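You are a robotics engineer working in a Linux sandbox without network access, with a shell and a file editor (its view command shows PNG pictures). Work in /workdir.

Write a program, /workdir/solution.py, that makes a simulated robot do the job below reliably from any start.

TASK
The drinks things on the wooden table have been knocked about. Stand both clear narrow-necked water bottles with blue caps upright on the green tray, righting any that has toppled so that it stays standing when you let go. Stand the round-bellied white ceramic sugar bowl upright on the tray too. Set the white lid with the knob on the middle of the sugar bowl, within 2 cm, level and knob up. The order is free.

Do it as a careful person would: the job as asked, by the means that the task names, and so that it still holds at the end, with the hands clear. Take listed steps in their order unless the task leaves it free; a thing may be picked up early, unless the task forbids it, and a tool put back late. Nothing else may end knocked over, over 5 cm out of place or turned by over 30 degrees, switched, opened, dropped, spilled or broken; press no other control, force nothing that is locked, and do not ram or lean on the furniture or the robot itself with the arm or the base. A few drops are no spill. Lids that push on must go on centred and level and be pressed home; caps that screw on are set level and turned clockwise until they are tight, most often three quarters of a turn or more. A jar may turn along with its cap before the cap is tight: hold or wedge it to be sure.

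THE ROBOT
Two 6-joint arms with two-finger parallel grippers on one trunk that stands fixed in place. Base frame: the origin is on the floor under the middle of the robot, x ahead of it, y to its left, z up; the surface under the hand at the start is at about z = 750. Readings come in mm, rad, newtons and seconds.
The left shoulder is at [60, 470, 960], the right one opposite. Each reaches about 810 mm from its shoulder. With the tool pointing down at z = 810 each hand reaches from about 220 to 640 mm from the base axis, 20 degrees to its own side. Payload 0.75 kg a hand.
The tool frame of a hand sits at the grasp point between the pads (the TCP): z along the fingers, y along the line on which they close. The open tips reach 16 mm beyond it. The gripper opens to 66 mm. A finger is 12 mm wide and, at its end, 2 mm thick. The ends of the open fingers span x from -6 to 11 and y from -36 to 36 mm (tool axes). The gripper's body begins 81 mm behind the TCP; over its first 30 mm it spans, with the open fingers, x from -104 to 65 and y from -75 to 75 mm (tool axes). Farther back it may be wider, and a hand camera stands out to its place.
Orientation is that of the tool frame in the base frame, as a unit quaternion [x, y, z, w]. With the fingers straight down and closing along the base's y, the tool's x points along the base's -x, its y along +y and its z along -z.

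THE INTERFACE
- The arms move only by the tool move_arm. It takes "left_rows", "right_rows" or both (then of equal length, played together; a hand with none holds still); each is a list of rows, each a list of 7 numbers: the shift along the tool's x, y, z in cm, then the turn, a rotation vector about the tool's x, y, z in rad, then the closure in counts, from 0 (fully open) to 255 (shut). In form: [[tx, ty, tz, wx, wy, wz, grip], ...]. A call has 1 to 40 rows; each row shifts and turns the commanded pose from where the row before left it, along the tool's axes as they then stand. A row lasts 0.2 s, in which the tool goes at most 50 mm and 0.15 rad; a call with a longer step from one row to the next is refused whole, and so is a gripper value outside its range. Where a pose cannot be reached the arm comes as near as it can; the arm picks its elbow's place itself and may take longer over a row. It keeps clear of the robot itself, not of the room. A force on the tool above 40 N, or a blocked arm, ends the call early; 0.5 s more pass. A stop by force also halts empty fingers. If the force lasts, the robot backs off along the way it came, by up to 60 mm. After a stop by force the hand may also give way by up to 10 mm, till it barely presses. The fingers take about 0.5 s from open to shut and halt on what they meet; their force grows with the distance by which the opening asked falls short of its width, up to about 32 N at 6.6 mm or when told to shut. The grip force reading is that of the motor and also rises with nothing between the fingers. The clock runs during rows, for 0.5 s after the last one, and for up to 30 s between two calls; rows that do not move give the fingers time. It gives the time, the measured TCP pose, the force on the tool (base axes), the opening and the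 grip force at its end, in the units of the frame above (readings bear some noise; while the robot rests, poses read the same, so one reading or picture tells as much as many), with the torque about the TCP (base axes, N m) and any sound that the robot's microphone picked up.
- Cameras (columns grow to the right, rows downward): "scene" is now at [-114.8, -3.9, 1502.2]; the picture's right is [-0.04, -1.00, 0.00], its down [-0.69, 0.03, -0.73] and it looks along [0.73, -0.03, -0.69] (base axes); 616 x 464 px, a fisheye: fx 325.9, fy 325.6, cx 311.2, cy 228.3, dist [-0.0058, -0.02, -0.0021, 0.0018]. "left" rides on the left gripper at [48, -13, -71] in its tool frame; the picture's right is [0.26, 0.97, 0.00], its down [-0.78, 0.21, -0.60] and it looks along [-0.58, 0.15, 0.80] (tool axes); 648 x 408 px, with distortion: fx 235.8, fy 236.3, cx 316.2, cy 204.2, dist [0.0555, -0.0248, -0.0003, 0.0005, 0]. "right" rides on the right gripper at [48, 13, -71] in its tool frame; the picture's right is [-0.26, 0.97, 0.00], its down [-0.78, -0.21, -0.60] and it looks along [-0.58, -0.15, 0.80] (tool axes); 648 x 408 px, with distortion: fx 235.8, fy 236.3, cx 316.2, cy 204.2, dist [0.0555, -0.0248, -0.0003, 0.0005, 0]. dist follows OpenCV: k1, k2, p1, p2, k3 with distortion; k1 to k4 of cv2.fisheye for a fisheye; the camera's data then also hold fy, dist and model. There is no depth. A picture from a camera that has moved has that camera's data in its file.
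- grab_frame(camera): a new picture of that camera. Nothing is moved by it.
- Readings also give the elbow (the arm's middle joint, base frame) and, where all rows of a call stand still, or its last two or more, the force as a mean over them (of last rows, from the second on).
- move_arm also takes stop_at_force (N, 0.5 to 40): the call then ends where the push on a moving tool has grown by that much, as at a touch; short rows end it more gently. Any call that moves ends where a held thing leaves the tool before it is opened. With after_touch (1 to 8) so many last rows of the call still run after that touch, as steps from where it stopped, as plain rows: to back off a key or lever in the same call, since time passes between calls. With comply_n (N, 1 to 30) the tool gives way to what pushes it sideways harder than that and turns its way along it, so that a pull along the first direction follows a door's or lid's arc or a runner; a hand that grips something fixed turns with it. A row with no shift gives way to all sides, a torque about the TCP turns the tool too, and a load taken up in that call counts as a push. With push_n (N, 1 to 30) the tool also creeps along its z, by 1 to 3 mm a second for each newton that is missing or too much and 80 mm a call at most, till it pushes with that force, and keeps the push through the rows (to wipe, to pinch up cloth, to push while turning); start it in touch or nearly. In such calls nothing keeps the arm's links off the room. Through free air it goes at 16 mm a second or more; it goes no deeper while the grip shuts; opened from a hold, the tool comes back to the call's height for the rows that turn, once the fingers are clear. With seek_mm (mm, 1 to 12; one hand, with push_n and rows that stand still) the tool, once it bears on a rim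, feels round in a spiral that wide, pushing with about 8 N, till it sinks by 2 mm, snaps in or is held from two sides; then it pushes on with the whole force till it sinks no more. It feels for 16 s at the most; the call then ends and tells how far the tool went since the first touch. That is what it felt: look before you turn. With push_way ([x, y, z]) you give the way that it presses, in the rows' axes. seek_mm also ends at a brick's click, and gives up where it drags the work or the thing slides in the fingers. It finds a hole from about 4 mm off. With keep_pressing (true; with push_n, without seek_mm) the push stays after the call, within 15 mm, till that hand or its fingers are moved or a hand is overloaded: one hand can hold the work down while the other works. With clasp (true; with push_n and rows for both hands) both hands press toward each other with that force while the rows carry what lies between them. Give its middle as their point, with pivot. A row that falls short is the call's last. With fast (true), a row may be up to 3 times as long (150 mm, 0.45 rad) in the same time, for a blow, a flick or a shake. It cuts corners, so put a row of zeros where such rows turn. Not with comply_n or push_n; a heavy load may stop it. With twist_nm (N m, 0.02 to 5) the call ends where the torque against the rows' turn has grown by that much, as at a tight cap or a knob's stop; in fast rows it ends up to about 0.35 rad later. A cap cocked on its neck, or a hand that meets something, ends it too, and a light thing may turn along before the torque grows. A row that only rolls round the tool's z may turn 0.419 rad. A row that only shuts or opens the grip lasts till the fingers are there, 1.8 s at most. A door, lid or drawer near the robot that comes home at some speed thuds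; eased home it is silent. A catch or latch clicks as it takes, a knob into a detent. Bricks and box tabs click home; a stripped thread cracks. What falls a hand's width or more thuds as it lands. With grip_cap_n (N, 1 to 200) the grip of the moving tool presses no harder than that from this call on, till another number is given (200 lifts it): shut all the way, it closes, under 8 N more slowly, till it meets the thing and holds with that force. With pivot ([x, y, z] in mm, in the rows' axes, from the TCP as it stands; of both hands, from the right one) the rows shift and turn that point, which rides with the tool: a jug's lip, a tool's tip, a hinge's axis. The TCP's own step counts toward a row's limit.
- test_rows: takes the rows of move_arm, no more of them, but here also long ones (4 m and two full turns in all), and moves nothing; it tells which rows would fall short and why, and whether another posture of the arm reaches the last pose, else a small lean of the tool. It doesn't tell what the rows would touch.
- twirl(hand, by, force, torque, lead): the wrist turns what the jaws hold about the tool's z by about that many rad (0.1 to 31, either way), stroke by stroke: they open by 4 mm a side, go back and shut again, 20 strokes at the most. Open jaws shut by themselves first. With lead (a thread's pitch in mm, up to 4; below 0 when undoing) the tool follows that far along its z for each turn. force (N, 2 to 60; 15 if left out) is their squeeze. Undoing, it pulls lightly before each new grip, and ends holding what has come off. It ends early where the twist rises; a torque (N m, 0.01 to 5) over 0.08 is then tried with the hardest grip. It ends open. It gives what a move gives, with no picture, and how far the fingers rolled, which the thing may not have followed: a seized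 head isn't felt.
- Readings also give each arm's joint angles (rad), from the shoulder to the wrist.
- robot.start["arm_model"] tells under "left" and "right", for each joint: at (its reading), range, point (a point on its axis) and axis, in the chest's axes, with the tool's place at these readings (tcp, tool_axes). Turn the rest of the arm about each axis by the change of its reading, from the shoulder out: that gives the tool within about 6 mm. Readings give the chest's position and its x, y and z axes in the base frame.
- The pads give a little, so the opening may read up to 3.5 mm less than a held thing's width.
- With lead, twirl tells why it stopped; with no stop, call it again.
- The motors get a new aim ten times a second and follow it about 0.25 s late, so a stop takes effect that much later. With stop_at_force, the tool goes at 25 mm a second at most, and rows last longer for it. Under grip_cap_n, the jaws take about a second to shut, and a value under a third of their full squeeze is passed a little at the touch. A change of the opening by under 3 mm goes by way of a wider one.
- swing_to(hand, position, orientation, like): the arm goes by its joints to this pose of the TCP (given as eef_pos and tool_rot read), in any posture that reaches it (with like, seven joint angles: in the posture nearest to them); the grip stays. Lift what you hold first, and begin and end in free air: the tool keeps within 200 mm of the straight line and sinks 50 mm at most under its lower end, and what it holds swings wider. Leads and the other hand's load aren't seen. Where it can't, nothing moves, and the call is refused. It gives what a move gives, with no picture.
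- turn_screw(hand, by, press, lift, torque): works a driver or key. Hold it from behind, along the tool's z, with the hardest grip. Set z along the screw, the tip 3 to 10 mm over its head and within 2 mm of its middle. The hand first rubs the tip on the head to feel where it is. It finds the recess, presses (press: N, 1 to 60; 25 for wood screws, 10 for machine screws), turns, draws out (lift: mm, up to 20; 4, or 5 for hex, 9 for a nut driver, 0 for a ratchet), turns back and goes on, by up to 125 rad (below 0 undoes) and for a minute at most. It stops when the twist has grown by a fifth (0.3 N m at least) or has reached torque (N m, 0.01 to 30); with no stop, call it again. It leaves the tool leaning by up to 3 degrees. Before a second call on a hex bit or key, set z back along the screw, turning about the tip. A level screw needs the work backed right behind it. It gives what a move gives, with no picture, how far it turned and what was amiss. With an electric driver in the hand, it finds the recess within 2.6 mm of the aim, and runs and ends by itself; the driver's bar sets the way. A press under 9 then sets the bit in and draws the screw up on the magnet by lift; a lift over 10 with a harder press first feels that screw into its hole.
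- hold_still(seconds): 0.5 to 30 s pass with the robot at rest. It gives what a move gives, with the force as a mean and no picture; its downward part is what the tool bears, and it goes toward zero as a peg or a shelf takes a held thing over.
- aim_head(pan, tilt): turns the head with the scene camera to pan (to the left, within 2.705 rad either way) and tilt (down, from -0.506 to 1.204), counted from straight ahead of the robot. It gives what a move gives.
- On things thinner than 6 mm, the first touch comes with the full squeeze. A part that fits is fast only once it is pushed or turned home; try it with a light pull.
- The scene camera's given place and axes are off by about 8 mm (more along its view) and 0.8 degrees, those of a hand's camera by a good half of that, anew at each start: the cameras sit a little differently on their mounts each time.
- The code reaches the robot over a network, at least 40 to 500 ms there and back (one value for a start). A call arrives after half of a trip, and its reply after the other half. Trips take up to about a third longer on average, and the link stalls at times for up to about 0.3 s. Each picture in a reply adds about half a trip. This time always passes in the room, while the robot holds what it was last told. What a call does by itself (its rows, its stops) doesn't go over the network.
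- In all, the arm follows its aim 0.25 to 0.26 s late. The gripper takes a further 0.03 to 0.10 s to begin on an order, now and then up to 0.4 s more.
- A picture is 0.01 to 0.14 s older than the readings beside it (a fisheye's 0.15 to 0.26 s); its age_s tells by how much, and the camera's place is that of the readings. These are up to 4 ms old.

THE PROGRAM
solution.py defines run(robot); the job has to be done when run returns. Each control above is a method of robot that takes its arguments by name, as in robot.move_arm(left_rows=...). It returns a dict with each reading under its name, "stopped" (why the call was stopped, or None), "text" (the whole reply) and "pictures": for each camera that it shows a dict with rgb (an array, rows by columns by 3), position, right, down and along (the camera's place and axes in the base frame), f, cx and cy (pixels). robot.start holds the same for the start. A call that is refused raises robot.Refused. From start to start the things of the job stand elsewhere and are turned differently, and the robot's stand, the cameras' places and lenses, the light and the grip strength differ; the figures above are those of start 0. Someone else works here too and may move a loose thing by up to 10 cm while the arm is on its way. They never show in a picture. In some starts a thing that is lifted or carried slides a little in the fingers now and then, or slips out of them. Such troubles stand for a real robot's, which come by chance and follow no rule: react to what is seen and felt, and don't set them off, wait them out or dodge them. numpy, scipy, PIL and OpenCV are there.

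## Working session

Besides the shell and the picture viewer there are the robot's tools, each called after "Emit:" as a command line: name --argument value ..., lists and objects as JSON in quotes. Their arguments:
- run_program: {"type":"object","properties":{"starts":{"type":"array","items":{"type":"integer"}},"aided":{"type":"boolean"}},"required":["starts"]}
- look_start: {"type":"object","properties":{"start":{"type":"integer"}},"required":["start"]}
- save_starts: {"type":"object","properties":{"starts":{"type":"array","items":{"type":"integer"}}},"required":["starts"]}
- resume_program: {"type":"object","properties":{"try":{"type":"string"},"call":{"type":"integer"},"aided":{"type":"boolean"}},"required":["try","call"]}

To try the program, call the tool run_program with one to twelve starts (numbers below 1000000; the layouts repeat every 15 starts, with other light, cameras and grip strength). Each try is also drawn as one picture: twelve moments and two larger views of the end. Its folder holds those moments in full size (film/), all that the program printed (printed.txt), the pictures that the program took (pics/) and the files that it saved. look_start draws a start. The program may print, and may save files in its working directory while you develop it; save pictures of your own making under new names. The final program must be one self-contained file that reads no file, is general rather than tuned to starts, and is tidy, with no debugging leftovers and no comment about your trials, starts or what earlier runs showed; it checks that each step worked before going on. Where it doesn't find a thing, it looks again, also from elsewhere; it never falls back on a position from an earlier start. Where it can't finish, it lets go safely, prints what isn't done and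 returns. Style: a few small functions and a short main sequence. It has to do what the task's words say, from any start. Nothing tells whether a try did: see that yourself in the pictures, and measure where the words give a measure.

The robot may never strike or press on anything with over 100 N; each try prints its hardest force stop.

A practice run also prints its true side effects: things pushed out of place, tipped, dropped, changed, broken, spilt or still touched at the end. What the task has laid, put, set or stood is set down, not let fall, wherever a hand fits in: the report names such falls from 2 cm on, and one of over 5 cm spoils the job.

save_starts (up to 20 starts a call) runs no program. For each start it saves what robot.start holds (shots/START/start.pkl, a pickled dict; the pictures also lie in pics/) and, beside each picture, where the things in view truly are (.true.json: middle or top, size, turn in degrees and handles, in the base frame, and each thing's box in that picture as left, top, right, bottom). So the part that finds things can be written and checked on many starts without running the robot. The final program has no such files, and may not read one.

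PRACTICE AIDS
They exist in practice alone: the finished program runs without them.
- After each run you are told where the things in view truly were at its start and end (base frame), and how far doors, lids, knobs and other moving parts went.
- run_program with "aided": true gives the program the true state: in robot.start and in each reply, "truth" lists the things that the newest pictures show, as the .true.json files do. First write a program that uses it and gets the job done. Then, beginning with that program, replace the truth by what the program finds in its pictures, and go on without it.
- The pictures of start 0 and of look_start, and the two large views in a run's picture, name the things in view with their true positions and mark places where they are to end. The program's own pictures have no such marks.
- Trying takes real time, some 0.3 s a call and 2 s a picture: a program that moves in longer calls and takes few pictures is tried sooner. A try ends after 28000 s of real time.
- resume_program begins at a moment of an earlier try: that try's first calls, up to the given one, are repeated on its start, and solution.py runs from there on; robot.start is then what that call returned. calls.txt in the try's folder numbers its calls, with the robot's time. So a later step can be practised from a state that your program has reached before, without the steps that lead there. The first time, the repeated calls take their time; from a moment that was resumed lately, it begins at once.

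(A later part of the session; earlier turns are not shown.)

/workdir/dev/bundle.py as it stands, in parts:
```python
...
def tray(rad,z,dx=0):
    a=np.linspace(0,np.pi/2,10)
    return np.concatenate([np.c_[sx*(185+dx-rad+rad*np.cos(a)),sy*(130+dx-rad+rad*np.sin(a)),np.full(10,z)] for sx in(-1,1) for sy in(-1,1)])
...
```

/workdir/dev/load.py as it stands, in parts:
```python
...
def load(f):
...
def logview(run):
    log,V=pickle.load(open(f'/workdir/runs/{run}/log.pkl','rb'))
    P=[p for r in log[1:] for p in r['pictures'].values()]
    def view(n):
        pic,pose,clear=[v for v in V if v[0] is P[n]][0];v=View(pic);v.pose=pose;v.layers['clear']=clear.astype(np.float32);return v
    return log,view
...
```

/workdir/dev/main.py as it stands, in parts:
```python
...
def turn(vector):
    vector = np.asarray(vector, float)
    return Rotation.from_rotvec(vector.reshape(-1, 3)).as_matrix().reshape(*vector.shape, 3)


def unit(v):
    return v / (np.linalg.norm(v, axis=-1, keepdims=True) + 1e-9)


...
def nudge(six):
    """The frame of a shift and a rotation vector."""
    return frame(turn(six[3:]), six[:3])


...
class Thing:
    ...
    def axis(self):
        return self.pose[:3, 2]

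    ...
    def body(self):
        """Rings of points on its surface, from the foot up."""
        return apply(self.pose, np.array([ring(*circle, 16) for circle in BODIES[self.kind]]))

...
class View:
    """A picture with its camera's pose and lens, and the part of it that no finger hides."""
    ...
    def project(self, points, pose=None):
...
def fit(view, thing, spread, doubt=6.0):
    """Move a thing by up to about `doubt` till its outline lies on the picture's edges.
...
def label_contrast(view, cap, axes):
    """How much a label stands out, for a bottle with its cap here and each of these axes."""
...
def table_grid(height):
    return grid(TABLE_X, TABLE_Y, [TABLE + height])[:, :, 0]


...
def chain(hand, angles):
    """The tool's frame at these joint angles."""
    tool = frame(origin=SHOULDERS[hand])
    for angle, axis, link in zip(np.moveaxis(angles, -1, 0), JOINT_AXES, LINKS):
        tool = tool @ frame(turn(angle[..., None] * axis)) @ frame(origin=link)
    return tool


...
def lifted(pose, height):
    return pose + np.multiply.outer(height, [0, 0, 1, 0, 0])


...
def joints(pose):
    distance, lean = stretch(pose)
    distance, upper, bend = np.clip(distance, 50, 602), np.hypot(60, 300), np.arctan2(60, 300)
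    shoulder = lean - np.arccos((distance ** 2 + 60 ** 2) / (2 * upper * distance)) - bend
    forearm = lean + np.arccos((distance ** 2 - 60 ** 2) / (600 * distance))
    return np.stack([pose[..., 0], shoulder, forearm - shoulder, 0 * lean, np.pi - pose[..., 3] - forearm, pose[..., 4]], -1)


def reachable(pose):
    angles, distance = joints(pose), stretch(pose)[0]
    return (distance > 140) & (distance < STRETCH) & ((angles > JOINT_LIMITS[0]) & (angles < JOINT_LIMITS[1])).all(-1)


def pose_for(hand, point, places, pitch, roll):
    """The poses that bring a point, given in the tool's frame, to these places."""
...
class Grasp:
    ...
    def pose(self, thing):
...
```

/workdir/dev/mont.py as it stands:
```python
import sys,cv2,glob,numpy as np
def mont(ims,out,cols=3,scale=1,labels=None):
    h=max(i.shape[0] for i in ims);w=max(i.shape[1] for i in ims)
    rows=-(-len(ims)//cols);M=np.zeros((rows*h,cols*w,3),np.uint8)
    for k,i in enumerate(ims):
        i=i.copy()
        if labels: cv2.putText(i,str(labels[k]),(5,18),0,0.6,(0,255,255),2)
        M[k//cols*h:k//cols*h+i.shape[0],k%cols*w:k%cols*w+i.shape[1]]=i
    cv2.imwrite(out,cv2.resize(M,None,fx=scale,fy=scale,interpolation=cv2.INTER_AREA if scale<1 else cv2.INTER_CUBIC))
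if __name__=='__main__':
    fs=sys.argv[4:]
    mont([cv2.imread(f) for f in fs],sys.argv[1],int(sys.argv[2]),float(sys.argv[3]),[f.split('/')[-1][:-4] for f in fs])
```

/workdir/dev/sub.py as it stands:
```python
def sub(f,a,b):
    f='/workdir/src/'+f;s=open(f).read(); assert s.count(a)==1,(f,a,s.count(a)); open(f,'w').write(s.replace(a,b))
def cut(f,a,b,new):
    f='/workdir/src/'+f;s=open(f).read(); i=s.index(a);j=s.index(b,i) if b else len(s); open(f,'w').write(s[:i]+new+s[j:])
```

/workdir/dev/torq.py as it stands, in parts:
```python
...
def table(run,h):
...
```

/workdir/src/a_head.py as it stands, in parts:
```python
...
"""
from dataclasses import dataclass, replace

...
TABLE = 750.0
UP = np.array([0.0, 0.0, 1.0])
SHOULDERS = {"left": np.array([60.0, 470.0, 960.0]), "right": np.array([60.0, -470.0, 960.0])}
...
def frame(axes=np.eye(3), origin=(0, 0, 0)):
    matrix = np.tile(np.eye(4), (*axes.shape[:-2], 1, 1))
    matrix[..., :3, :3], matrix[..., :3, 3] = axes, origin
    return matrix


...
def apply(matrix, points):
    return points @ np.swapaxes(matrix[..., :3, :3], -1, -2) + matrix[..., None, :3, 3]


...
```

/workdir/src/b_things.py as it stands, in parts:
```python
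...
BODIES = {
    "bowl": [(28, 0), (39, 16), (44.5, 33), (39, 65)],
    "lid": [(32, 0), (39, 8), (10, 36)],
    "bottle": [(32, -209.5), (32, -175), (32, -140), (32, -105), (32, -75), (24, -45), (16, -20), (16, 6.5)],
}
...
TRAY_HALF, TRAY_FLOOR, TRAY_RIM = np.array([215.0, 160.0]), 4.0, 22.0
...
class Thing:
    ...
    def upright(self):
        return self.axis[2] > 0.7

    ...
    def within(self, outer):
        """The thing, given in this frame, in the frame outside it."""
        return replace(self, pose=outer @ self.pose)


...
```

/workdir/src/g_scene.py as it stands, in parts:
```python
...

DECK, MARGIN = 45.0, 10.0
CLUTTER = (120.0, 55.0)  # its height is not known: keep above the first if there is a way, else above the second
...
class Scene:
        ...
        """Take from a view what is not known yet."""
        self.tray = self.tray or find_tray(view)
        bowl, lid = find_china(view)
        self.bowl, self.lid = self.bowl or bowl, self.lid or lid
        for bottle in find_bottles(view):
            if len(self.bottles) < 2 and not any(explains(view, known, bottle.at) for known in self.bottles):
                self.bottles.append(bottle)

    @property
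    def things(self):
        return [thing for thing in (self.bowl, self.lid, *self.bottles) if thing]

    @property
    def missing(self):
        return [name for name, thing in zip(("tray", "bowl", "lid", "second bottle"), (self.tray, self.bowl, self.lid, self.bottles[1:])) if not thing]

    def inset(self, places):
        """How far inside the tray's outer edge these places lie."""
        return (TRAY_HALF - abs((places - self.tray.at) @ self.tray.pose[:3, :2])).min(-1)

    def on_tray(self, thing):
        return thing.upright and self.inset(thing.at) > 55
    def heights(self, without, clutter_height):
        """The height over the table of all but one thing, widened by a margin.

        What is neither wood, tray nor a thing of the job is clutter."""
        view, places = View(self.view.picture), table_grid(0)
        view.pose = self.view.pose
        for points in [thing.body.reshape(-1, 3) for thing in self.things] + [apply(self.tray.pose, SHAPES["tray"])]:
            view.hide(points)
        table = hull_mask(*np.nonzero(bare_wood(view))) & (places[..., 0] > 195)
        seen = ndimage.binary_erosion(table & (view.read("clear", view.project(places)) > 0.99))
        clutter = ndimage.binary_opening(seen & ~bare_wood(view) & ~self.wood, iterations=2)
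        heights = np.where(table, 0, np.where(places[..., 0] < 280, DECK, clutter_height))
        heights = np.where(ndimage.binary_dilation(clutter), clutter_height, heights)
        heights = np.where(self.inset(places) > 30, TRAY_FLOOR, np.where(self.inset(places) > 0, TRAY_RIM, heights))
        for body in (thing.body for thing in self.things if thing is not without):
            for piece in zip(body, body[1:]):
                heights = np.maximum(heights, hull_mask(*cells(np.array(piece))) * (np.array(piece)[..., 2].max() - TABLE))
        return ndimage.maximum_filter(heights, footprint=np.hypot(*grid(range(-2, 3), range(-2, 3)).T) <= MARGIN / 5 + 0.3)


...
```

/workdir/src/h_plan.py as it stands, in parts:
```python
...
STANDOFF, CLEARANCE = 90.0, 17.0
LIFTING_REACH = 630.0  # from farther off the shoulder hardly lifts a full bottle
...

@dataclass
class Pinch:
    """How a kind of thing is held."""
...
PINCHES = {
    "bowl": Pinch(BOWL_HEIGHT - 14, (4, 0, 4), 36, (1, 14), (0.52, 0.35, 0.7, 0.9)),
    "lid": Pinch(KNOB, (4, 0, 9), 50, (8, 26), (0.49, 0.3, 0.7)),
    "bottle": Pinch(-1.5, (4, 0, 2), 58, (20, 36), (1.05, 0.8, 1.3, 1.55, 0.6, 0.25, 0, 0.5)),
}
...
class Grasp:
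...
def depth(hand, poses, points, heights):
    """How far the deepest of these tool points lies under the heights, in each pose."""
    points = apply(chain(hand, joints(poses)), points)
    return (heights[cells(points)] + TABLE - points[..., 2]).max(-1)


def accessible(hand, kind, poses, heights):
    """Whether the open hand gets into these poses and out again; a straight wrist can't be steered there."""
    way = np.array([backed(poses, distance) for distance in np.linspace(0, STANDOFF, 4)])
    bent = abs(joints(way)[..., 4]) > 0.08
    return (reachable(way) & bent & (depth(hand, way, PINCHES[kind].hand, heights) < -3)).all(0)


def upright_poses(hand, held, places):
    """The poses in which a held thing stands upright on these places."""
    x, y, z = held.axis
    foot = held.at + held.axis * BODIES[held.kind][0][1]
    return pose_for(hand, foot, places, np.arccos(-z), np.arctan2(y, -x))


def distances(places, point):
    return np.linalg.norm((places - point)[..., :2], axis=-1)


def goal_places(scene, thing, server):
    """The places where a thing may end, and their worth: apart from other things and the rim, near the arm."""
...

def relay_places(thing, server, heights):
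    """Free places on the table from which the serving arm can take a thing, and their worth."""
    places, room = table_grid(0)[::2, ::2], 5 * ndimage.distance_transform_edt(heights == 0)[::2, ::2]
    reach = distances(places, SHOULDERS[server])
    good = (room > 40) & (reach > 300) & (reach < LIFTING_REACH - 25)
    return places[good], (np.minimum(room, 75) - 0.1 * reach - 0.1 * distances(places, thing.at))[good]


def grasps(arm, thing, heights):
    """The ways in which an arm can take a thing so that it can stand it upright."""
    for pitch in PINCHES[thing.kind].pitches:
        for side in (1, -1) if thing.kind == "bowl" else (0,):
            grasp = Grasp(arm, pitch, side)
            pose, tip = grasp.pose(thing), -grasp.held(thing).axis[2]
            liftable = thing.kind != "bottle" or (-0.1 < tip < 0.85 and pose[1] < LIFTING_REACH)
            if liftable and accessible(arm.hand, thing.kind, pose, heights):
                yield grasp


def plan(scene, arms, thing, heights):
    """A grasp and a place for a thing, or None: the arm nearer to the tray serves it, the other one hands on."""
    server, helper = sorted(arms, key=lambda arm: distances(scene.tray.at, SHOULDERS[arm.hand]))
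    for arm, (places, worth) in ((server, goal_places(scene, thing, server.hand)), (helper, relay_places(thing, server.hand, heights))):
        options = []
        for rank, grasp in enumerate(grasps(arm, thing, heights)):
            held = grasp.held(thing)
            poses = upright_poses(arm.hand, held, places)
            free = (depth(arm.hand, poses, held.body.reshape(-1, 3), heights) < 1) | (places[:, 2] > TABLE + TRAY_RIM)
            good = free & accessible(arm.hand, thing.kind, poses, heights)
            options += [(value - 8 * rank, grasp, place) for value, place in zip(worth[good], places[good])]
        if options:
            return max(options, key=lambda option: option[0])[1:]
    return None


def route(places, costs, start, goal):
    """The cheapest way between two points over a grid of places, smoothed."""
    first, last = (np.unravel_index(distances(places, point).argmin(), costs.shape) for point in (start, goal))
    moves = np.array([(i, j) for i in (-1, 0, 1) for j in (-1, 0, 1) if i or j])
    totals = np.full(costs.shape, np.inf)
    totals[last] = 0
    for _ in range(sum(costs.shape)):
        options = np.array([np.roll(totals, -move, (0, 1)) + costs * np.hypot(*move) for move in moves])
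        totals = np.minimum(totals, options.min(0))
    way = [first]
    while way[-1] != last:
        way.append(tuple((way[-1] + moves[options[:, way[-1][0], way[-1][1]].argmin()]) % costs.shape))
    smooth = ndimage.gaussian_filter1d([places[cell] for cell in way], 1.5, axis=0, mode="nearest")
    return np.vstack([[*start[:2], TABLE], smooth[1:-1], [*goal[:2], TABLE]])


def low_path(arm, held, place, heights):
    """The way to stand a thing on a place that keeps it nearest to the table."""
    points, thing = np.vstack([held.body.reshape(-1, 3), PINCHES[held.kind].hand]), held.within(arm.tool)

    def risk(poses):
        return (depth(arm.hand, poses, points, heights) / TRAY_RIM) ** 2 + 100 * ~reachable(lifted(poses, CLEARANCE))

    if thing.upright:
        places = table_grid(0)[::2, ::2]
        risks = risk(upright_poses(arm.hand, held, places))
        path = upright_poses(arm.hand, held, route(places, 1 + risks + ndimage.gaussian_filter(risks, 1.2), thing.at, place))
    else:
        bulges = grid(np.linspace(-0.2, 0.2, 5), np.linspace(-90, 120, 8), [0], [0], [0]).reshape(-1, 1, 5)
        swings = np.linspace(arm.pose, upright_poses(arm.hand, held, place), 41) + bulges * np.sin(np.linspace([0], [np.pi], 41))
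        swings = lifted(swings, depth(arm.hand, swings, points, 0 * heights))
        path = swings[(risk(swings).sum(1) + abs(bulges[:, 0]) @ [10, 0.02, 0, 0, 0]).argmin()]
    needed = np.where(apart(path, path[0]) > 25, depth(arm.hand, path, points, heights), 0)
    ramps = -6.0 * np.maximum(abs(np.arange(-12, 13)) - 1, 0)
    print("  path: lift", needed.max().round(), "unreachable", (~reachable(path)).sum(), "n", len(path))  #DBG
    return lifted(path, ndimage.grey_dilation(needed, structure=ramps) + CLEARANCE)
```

```bash
cd /workdir; cat > dev/t_tilt.py <<'E'
from load import *
def probes(run):
    log,V=pickle.load(open(f'/workdir/runs/{run}/log.pkl','rb'))
    for i,r in enumerate(log):
        if 'probe' in r:
            hand,tool,held,err=r['probe'];v=View(r['pictures']['scene']);v.pose=v.pose@nudge(err)
            th=Thing('bottle',tool@held);T=r['truth'] if isinstance(r['truth'],list) else r['truth']['things']
            T=T+[t for t in log[i+1]['truth']]
            mid=th.at-103*th.axis
            B=[t for t in T if t['name']=='water bottle'];C=[t for t in T if t['name']=='lid']
            b=min(B,key=lambda t:np.linalg.norm(t['centre']-mid),default=None);c=min(C,key=lambda t:np.linalg.norm(t['centre']-th.at),default=None)
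            if b and c: yield i,hand,tool,th,v,np.array(b['centre']),np.array(c['centre']),b
if __name__=='__main__':
  for run in sys.argv[1:]:
    for i,hand,tool,th,v,b,c,bb in probes(run):
        ax=unit(c-b);R=tool[:3,:3]
        piv=np.degrees(np.cross(th.axis,ax)@R)
        print(i,hand,'elev',np.degrees(np.arcsin(th.axis[2])).round(),'true',90-bb['tilt'],'turn(tool)',piv,'cap off',(c-th.at),'foot z',bb['foot_top_z'][0]-750,'plan',(th.body[...,2].min()-750).round())
E
python dev/t_tilt.py 009_start0 | cut -c1-150; grep -v carry runs/009_start11/out.txt | sed -n 10,32p | cut -c1-150
```

```text
176 right elev 90.0 true 89 turn(tool) [ 0.  -1.2 -0. ] cap off [-3.  -2.4  3.1] foot z 17.0 plan 15.0
179 right elev 90.0 true 89 turn(tool) [-0.1 -1.2  0.1] cap off [-3.  -1.6  2.9] foot z 20.0 plan 19.0
182 right elev 90.0 true 89 turn(tool) [ 0.2 -1.1 -0.2] cap off [-2.9 -0.8  2.6] foot z 37.0 plan 36.0
185 right elev 90.0 true 89 turn(tool) [ 0.1 -1.5 -0.1] cap off [-2.7 -0.7  1.9] foot z 62.0 plan 60.0
188 right elev 90.0 true 89 turn(tool) [-0.2 -1.2  0.2] cap off [-1.8 -0.4  2.9] foot z 62.0 plan 60.0
191 right elev 89.0 true 89 turn(tool) [ 0.1 -1.2 -0.1] cap off [-0.5 -1.   3.2] foot z 65.0 plan 63.0
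194 right elev 89.0 true 89 turn(tool) [-0.3 -1.2  0.3] cap off [ 0.3 -2.3  1.4] foot z 49.0 plan 49.0
197 right elev 89.0 true 89 turn(tool) [-0.3 -0.8  0.3] cap off [ 1.8 -2.6  2. ] foot z 18.0 plan 17.0
247 left elev 89.0 true 89 turn(tool) [-0.4 -0.5  0.4] cap off [-4.4 -3.1  1.3] foot z 10.0 plan 10.0
250 left elev 90.0 true 90 turn(tool) [-0.  -0.2  0. ] cap off [-5.2 -2.4  1.5] foot z 19.0 plan 18.0
253 left elev 90.0 true 90 turn(tool) [ 0.  -0.1 -0. ] cap off [-5.5 -1.8  1.9] foot z 34.0 plan 33.0
256 left elev 90.0 true 90 turn(tool) [ 0.   0.5 -0. ] cap off [-5.4 -2.8  2.9] foot z 39.0 plan 37.0
259 left elev 90.0 true 90 turn(tool) [ 0.   0.6 -0. ] cap off [-5.3 -1.9  2.3] foot z 39.0 plan 38.0
262 left elev 90.0 true 90 turn(tool) [ 0.1  0.3 -0.1] cap off [-5.7 -1.7  3.2] foot z 33.0 plan 30.0
314 right elev -1.0 true 9 turn(tool) [ -0.2 -10.9   0.6] cap off [-1.3 -7.5 -0.1] foot z -13.0 plan 34.0
317 right elev 6.0 true 15 turn(tool) [ -0.1 -11.5   0.1] cap off [-0.2 -7.1  0.1] foot z -14.0 plan 32.0
320 right elev 18.0 true 27 turn(tool) [ -0.  -13.4  -0.1] cap off [-0.1 -7.5  1.1] foot z -12.0 plan 28.0
323 right elev 35.0 true 42 turn(tool) [ -0.1 -13.1   0.3] cap off [ 3.7 -9.3  2.6] foot z -9.0 plan 14.0
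326 right elev 55.0 true 62 turn(tool) [  0.2 -15.4  -1.6] cap off [ 0.8 -7.4  2.5] foot z 3.0 plan 12.0
329 right elev 72.0 true 75 turn(tool) [  0.4 -15.   -2.3] cap off [ 0.6 -5.5  2.7] foot z 16.0 plan 18.0
332 right elev 89.0 true 76 turn(tool) [  0.4 -13.9  -2.4] cap off [-0.  -5.7  2.2] foot z 14.0 plan 15.0
387 left elev 90.0 true 88 turn(tool) [ 0.7  0.4 -2.3] cap off [-5.8 -2.3  0.6] foot z 16.0 plan 18.0
390 left elev 90.0 true 87 turn(tool) [ 0.7 -0.3 -2.4] cap off [-5.6 -1.4  0.8] foot z 18.0 plan 20.0
393 left elev 89.0 true 88 turn(tool) [ 0.8  0.4 -2.5] cap off [-5.8 -1.9  0.4] foot z 18.0 plan 20.0
396 left elev 89.0 true 87 turn(tool) [ 1.   0.7 -3.2] cap off [-5.2 -1.9  0.6] foot z 17.0 plan 19.0
399 left elev 90.0 true 87 turn(tool) [ 0.9  1.1 -3. ] cap off [-5.9 -1.9  0.5] foot z 17.0 plan 19.0
402 left elev 90.0 true 87 turn(tool) [ 0.9  0.2 -2.8] cap off [-6.3 -1.2  1.8] foot z 14.0 plan 14.0
405 left elev 90.0 true 86 turn(tool) [ 0.9  0.9 -3. ] cap off [-5.4 -1.7  1.9] foot z 15.0 plan 16.0
408 left elev 89.0 true 86 turn(tool) [ 0.9  1.  -3.1] cap off [-5.8 -2.5  2.6] foot z 18.0 plan 18.0
411 left elev 90.0 true 86 turn(tool) [ 1.   1.1 -3.2] cap off [-6.  -2.4  2.3] foot z 16.0 plan 16.0
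414 left elev 90.0 true 86 turn(tool) [ 1.   1.  -3.1] cap off [-6.7 -2.4  3. ] foot z 20.0 plan 19.0
417 left elev 90.0 true 86 turn(tool) [ 1.1  1.5 -3.5] cap off [-7.1 -2.1  3.3] foot z 39.0 plan 38.0
420 left elev 90.0 true 87 turn(tool) [ 0.8  1.3 -2.6] cap off [-8.  -2.8  2.9] foot z 38.0 plan 37.0
423 left elev 89.0 true 86 turn(tool) [ 0.8  1.4 -2.7] cap off [-7.5 -1.3  2.8] foot z 38.0 plan 37.0
426 left elev 90.0 true 87 turn(tool) [ 0.9  1.5 -2.9] cap off [-8.4 -1.7  3.3] foot z 40.0 plan 39.0
    down [-0.8 -1.2 -1.7  1.1  1.7  5.5 10.1 13.3] at -14.716884230231244 [ 1.   2.9 13.3]
    released [-0.4 -1.6 -1.7]
  missing ['second bottle']
survey tray[709, 215, 750]0.75 bowl[589, 272, 750]0.82 lid[399, 100, 750]0.83 bottle[364, -137, 959]0.96 bottle[431, -151, 782]0.44
move lid left pitch 0.49 side 0 to [589. 272. 808.]
  see lid [-2.3  0.9  0.7] 0.98 err [ 0.4 -0.1 -0.2]
  see lid None err [0.9 0.3 0.7]
Trouble: the lid is not where it was
  missing ['second bottle']
survey tray[709, 215, 750]0.74 bowl[588, 272, 750]0.83 lid[373, 170, 750]0.85 bottle[364, -137, 959]0.97 bottle[432, -151, 782]0.44
move lid left pitch 0.49 side 0 to [588. 272. 808.]
  see lid [-2.4  1.4  0.8] 0.98 err [-0.2  0.  -0.8]
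  see lid [-0.2  1.  -0.3] 0.97 err [ 0.8  0.7 -0.1]
  see lid [0.5 0.1 0.1] 0.86 err [0.6 1.2 0.3]
  gripped 18.6 err [-0.1  0.8  0.2]
  path: lift 57.0 unreachable 0 n 18
  lid in hand [-0.4  0.4  0.5] [-1.9  1.1 57. ] 0.76 bowl [583.6 270.8 753.1] 0.85
    down [-0.4  1.   2.7  6.8 10.8] at -5.228138180818519 [ 2.7  3.4 10.8]
    released [ 2.2 -1.1 -2.4]
  missing ['second bottle']
survey tray[709, 215, 750]0.74 bowl[591, 273, 750]0.76 lid[591, 273, 808]0.00 bottle[364, -137, 959]0.97 bottle[432, -151, 782]0.33
move bottle right pitch 0.8 side 0 to [300. 110. 750.]
  see bottle [-0.8 -0.2 -0.4] 0.97 err [-0.5  0.2 -0.6]
```

```bash
cd /workdir; cat > dev/t_dbg.py <<'E'
from t_tilt import *
ims=[]
for run in ['009_start0','009_start11']:
    for i,hand,tool,th,v,b,c,bb in probes(run):
        ax=unit(c-b);R=tool[:3,:3];piv=np.degrees(np.cross(th.axis,ax)@R)[1]
        A=np.radians(np.arange(-40,41));axes=turn(A[:,None]*R[:,1])@th.axis
        C=label_contrast(v,th.at,axes)
        f=fit(v,th,[5,5,5,0,0,0],8);C2=label_contrast(v,f.at,axes)
        if i%4==0 or abs(piv)>4:
            print(run[-2:],i,hand,round(piv,1),'est',C.argmax()-40,C.max().round(),'| cap',f.at-th.at,round(f.score,2),C2.argmax()-40,C2.max().round())
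            p=v.project(th.at).astype(int);im=v.picture['rgb'][p[1]-30:p[1]+70,p[0]-50:p[0]+50,::-1];ims.append(cv2.resize(im,None,fx=2.5,fy=2.5))
mont(ims[:24],'v/a.png',6,1)
E
python dev/t_dbg.py
```

```text
t0 176 right -1.2 est -1 54.0 | cap [-0.   1.4  2. ] 0.54 0 54.0
t0 188 right -1.2 est -2 38.0 | cap [2.9 1.  2. ] 0.5 -2 32.0
t0 256 left 0.5 est -3 70.0 | cap [-4.4  0.5 -5.2] 0.2 -5 63.0
t0 314 right -10.9 est 0 119.0 | cap [ 2.8 -3.5  1.2] 0.5 -5 120.0
t0 317 right -11.5 est -1 118.0 | cap [ 3.8 -6.4  3.8] 0.47 -10 124.0
t0 320 right -13.4 est -13 103.0 | cap [ 3.2 -2.7  2.9] 0.55 -7 116.0
t0 323 right -13.1 est -13 78.0 | cap [ 5.1 -1.9  6.1] 0.44 -10 97.0
t0 326 right -15.4 est -14 66.0 | cap [-1.  -1.4 -0.6] 0.49 -15 66.0
t0 329 right -15.0 est -14 50.0 | cap [ 4.  -1.5  5. ] 0.48 -13 66.0
t0 332 right -13.9 est -13 25.0 | cap [ 0.9 -1.7  3.7] 0.46 -14 43.0
t0 396 left 0.7 est -2 73.0 | cap [-2.2 -3.1 -0.6] 0.46 -2 83.0
t0 408 left 1.0 est -4 77.0 | cap [ 0.4 -4.1 -2.1] 0.35 -3 85.0
t0 420 left 1.3 est -6 63.0 | cap [ 2.4 -5.3  0.1] 0.42 -3 72.0
11 192 right -0.8 est 0 67.0 | cap [1.8 0.3 1.5] 0.38 1 68.0
11 236 left -0.2 est -3 62.0 | cap [ 2.8 -3.1  3. ] 0.51 -1 65.0
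11 248 left -0.1 est 1 55.0 | cap [1.4 0.5 2.2] 0.4 1 58.0
11 260 left 0.5 est 3 61.0 | cap [-3.2 -7.2 -8.8] 0.15 -11 26.0
11 306 right -7.7 est 0 111.0 | cap [ 1.6 -3.5  0.9] 0.54 -3 112.0
11 309 right -7.6 est -1 122.0 | cap [ 2.9 -2.6  1.7] 0.47 -6 124.0
11 312 right -9.7 est -9 115.0 | cap [ 2.6 -0.9  3.3] 0.45 -7 123.0
11 315 right -10.1 est -8 99.0 | cap [2.6 2.7 2.1] 0.38 -6 101.0
11 318 right -15.3 est -14 82.0 | cap [4.4 2.8 4.8] 0.51 -14 87.0
11 321 right -15.1 est -15 77.0 | cap [2.6 1.  3.5] 0.55 -14 78.0
11 324 right -15.1 est -15 54.0 | cap [0.9 0.2 2. ] 0.43 -15 59.0
11 368 left -1.1 est -3 82.0 | cap [0. 0. 0.] 0.0 -3 82.0
```

View /workdir/v/a.png

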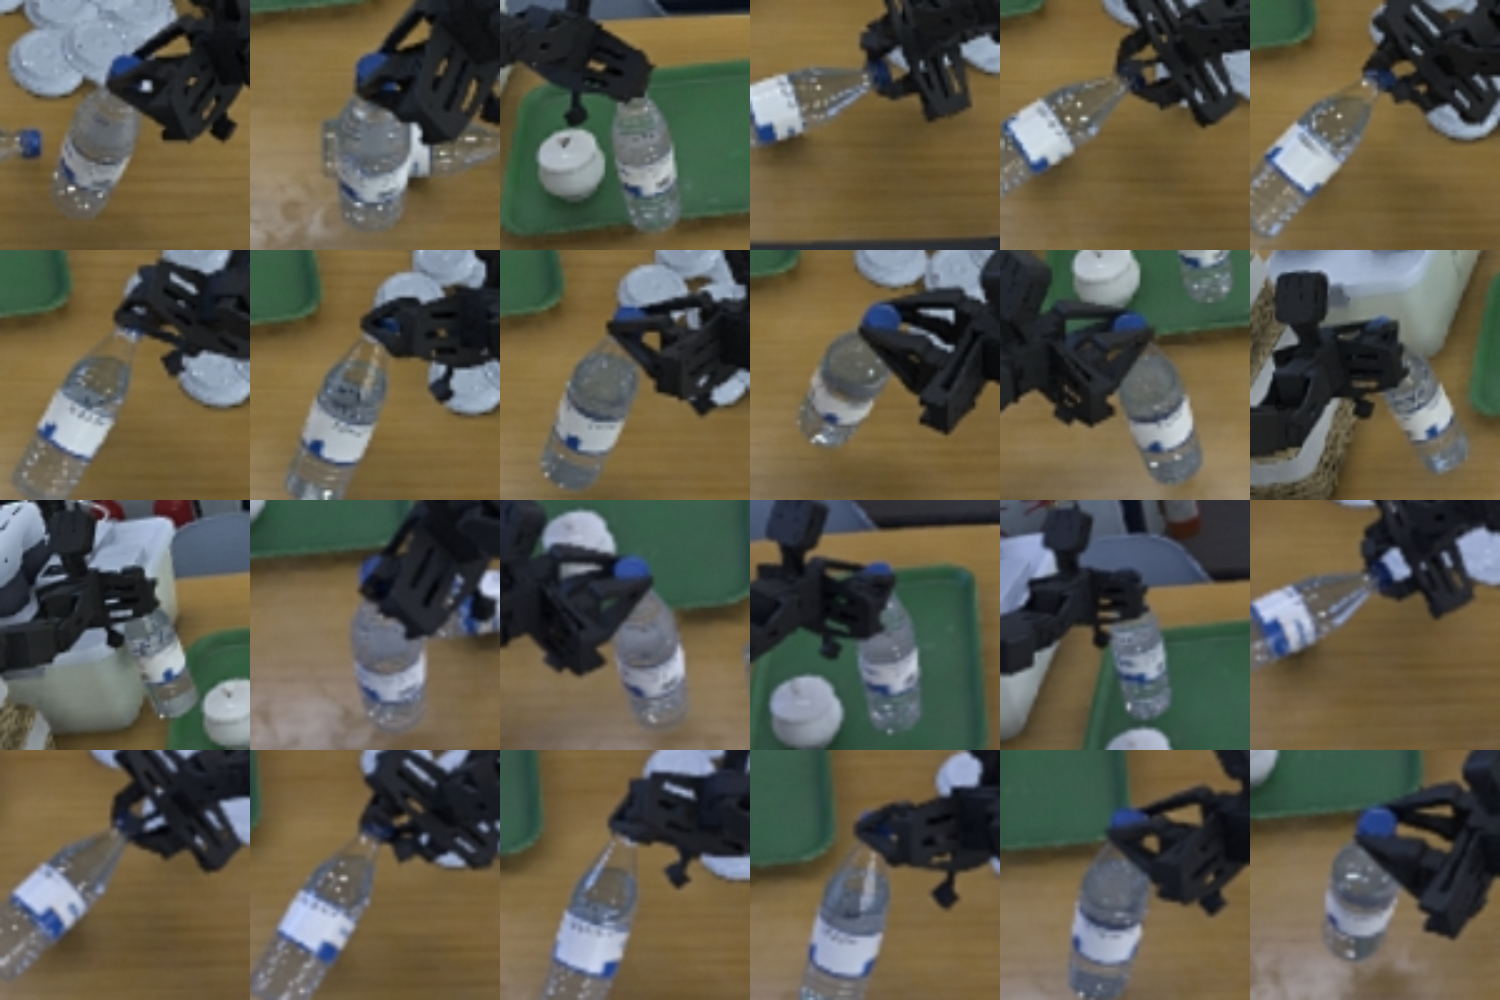

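```bash
cd /workdir; cat > dev/t_dbg.py <<'E'
from load import *
ims=[]
for run in ['009_start0','009_start11','008_start1','008_start9']:
    log,view=logview(run);P=[(i,k) for i,r in enumerate(log) if i for k in r['pictures']]
    # pictures right before the first survey that follows a lid hold
    held=[i for i,r in enumerate(log) if 17<r.get('left_opening',0)<20 and r.get('left_grasp_force',0)>10][-1]
    n=[n for n,(i,k) in enumerate(P) if i>held][0]
    while P[n][1]!='scene': n+=1
    for m in (n-3,n-2,n-1): ims.append(log[P[m][0]]['pictures'][P[m][1]]['rgb'][...,::-1])
    print(run,n)
mont(ims,'v/a.png',3,.75)
E
python dev/t_dbg.py
```

```text
009_start0 20
009_start11 26
008_start1 35
008_start9 31
```

View /workdir/v/a.png

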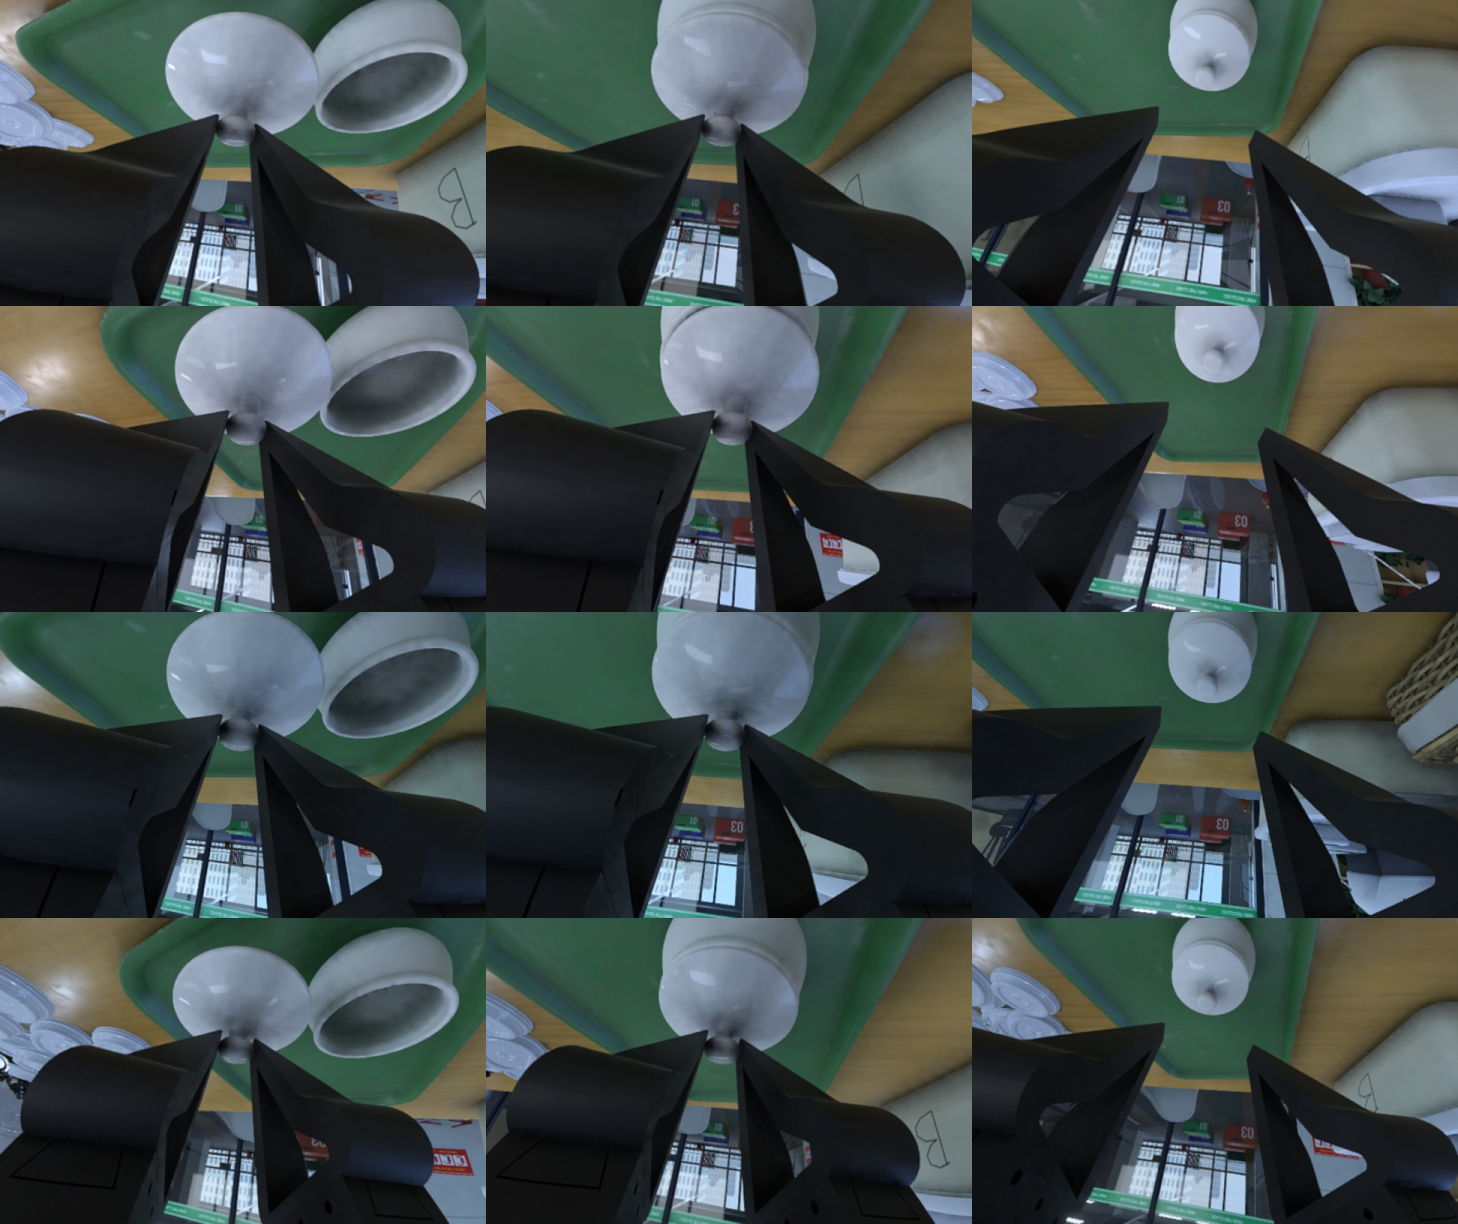

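```bash
cd /workdir; python - <<'E'
import sys; sys.path.insert(0,'dev')
from sub import *
sub('a_head.py','from dataclasses import','from contextlib import suppress\nfrom dataclasses import')
sub('b_things.py','''    @property
    def body(self):''','''    @property
    def foot(self):
        return self.at + self.axis * BODIES[self.kind][0][1]

    @property
    def body(self):''')
sub('g_scene.py','DECK, MARGIN = 45.0, 10.0','MARGIN = 10.0\nDECK_EDGE, DECK, GAP = 187.0, 45.0, 10.0  # the robot\'s deck stands over the table; the gap before it is shunned')
sub('g_scene.py','''np.where(table, 0, np.where(places[..., 0] < 280, DECK, clutter_height))''','''np.select([table, places[..., 0] < DECK_EDGE, places[..., 0] < 280], [0, DECK, GAP], clutter_height)''')
sub('h_plan.py','''    foot = held.at + held.axis * BODIES[held.kind][0][1]
    return pose_for(hand, foot, places, np.arccos(-z), np.arctan2(y, -x))
''','''    return pose_for(hand, held.foot, places, np.arccos(-z), np.arctan2(y, -x))


def laden(held):
    """Points on the hand and on its load, in the tool's frame."""
    return np.vstack([held.body.reshape(-1, 3), PINCHES[held.kind].hand])


def swing(hand, held, start, places):
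    """The paths that raise a lying bottle while its foot slides over the table to these places."""
    foot, end = held.within(chain(hand, joints(start))).foot, upright_poses(hand, held, places[0])
    steps = zip(np.linspace(foot + 0 * places, places, 31), np.linspace(start, end, 31))
    paths = np.stack([pose_for(hand, held.foot, feet, *pose[3:]) for feet, pose in steps], 1)
    return lifted(paths, TABLE - apply(chain(hand, joints(paths)), held.body[0])[..., 2].min(-1))
''')
sub('h_plan.py','@dataclass\nclass Grasp:','@dataclass(frozen=True)\nclass Grasp:')
cut('h_plan.py','def relay_places','def route','''def relay_places(thing, server, heights):
    """Free places from which the serving arm can take a thing, and their worth."""
    places = (table_grid(0) + heights[..., None] * UP)[::2, ::2]
    room = 5 * ndimage.distance_transform_edt(heights <= TRAY_FLOOR)[::2, ::2]
    reach = distances(places, SHOULDERS[server])
    good = (room > 40) & (reach > 300) & ((reach < LIFTING_REACH - 25) | (places[..., 2] > TABLE))
    return places[good], (np.minimum(room, 75) - 0.1 * reach - 0.1 * distances(places, thing.foot))[good]


def grasps(arm, thing, heights):
    """The ways in which an arm can take a thing so that it can stand it upright."""
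    for pitch in PINCHES[thing.kind].pitches:
        for side in (1, -1) if thing.kind == "bowl" else (0,):
            grasp = Grasp(arm, pitch, side)
            pose, tip = grasp.pose(thing), -grasp.held(thing).axis[2]
            liftable = thing.kind != "bottle" or (-0.3 < tip < 0.85 and pose[1] < LIFTING_REACH)
            if liftable and accessible(arm.hand, thing.kind, pose, heights):
                yield grasp


def rate_places(grasp, thing, places, heights):
    """What it costs to stand a thing on each place with this grasp; infinite where that can't be done."""
    hand, held = grasp.arm.hand, grasp.held(thing)
    poses, costs = upright_poses(hand, held, places), np.zeros(len(places))
    free = (depth(hand, poses, held.body.reshape(-1, 3), heights) < 1) | (places[:, 2] > TABLE + TRAY_RIM)
    good = free & accessible(hand, thing.kind, poses, heights)
    if not thing.upright and good.any():
        paths = swing(hand, held, grasp.pose(thing), places[good])[:, 2::2]
        costs[good] = np.where(reachable(paths), 3 * depth(hand, paths, laden(held), heights), np.inf).mean(1)
    return np.where(good, costs, np.inf)


def plan(scene, arms, thing, heights, failed):
    """A grasp and a place for a thing, or None. A grasp that has failed is shunned, and not tried a third time.

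    The arm nearer to the tray serves it. What it can't reach, or what lies, is first stood where it can."""
    server, helper = sorted(arms, key=lambda arm: distances(scene.tray.at, SHOULDERS[arm.hand]))
    goals, relays = goal_places(scene, thing, server.hand), relay_places(thing, server.hand, heights)
    for arm, (places, worth) in ((server, goals if thing.upright else relays), (helper, relays)):
        options = []
        for rank, grasp in enumerate(grasps(arm, thing, heights)):
            if (failures := failed.count((thing.kind, grasp))) < 2:
                values = worth - rate_places(grasp, thing, places, heights) - 8 * rank - 12 * failures
                options += [(value, grasp, place) for value, place in zip(values, places) if value > -np.inf]
        if options:
            return max(options, key=lambda option: option[0])[1:]
    return None


''')
cut('h_plan.py','def low_path',None,'''def low_path(arm, held, place, heights):
    """The way to a place that keeps an upright load nearest to the table."""
    places, points = table_grid(0)[::2, ::2], laden(held)
    poses = upright_poses(arm.hand, held, places)
    risks = (depth(arm.hand, poses, points, heights) / TRAY_RIM) ** 2 + 100 * ~reachable(lifted(poses, CLEARANCE))
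    way = route(places, 1 + risks + ndimage.gaussian_filter(risks, 1.2), held.within(arm.tool).at, place)
    path = upright_poses(arm.hand, held, way)
    needed = np.where(distances(way, way[0]) > 25, depth(arm.hand, path, points, heights), 0)
    ramps = -6.0 * np.maximum(abs(np.arange(-12, 13)) - 1, 0)
    print("  path: lift", needed.max().round(), "unreachable", (~reachable(path)).sum(), "n", len(path))  #DBG
    floor = max(place[2], held.within(arm.tool).foot[2]) - TABLE
    return lifted(path, np.maximum(ndimage.grey_dilation(needed, structure=ramps), 0 * floor) + CLEARANCE)


''')
E
sed -n 1,5p src/i_handle.py
```

```text
# ---------------------------------------------------------------- handling

def sight(arm, thing, radius):
    found = find_near(arm.look(), thing, radius)
    print("  see", thing.kind, found and f"{found.at - thing.at} {found.score:.2f}", "err", arm.error.round(1))  #DBG
```

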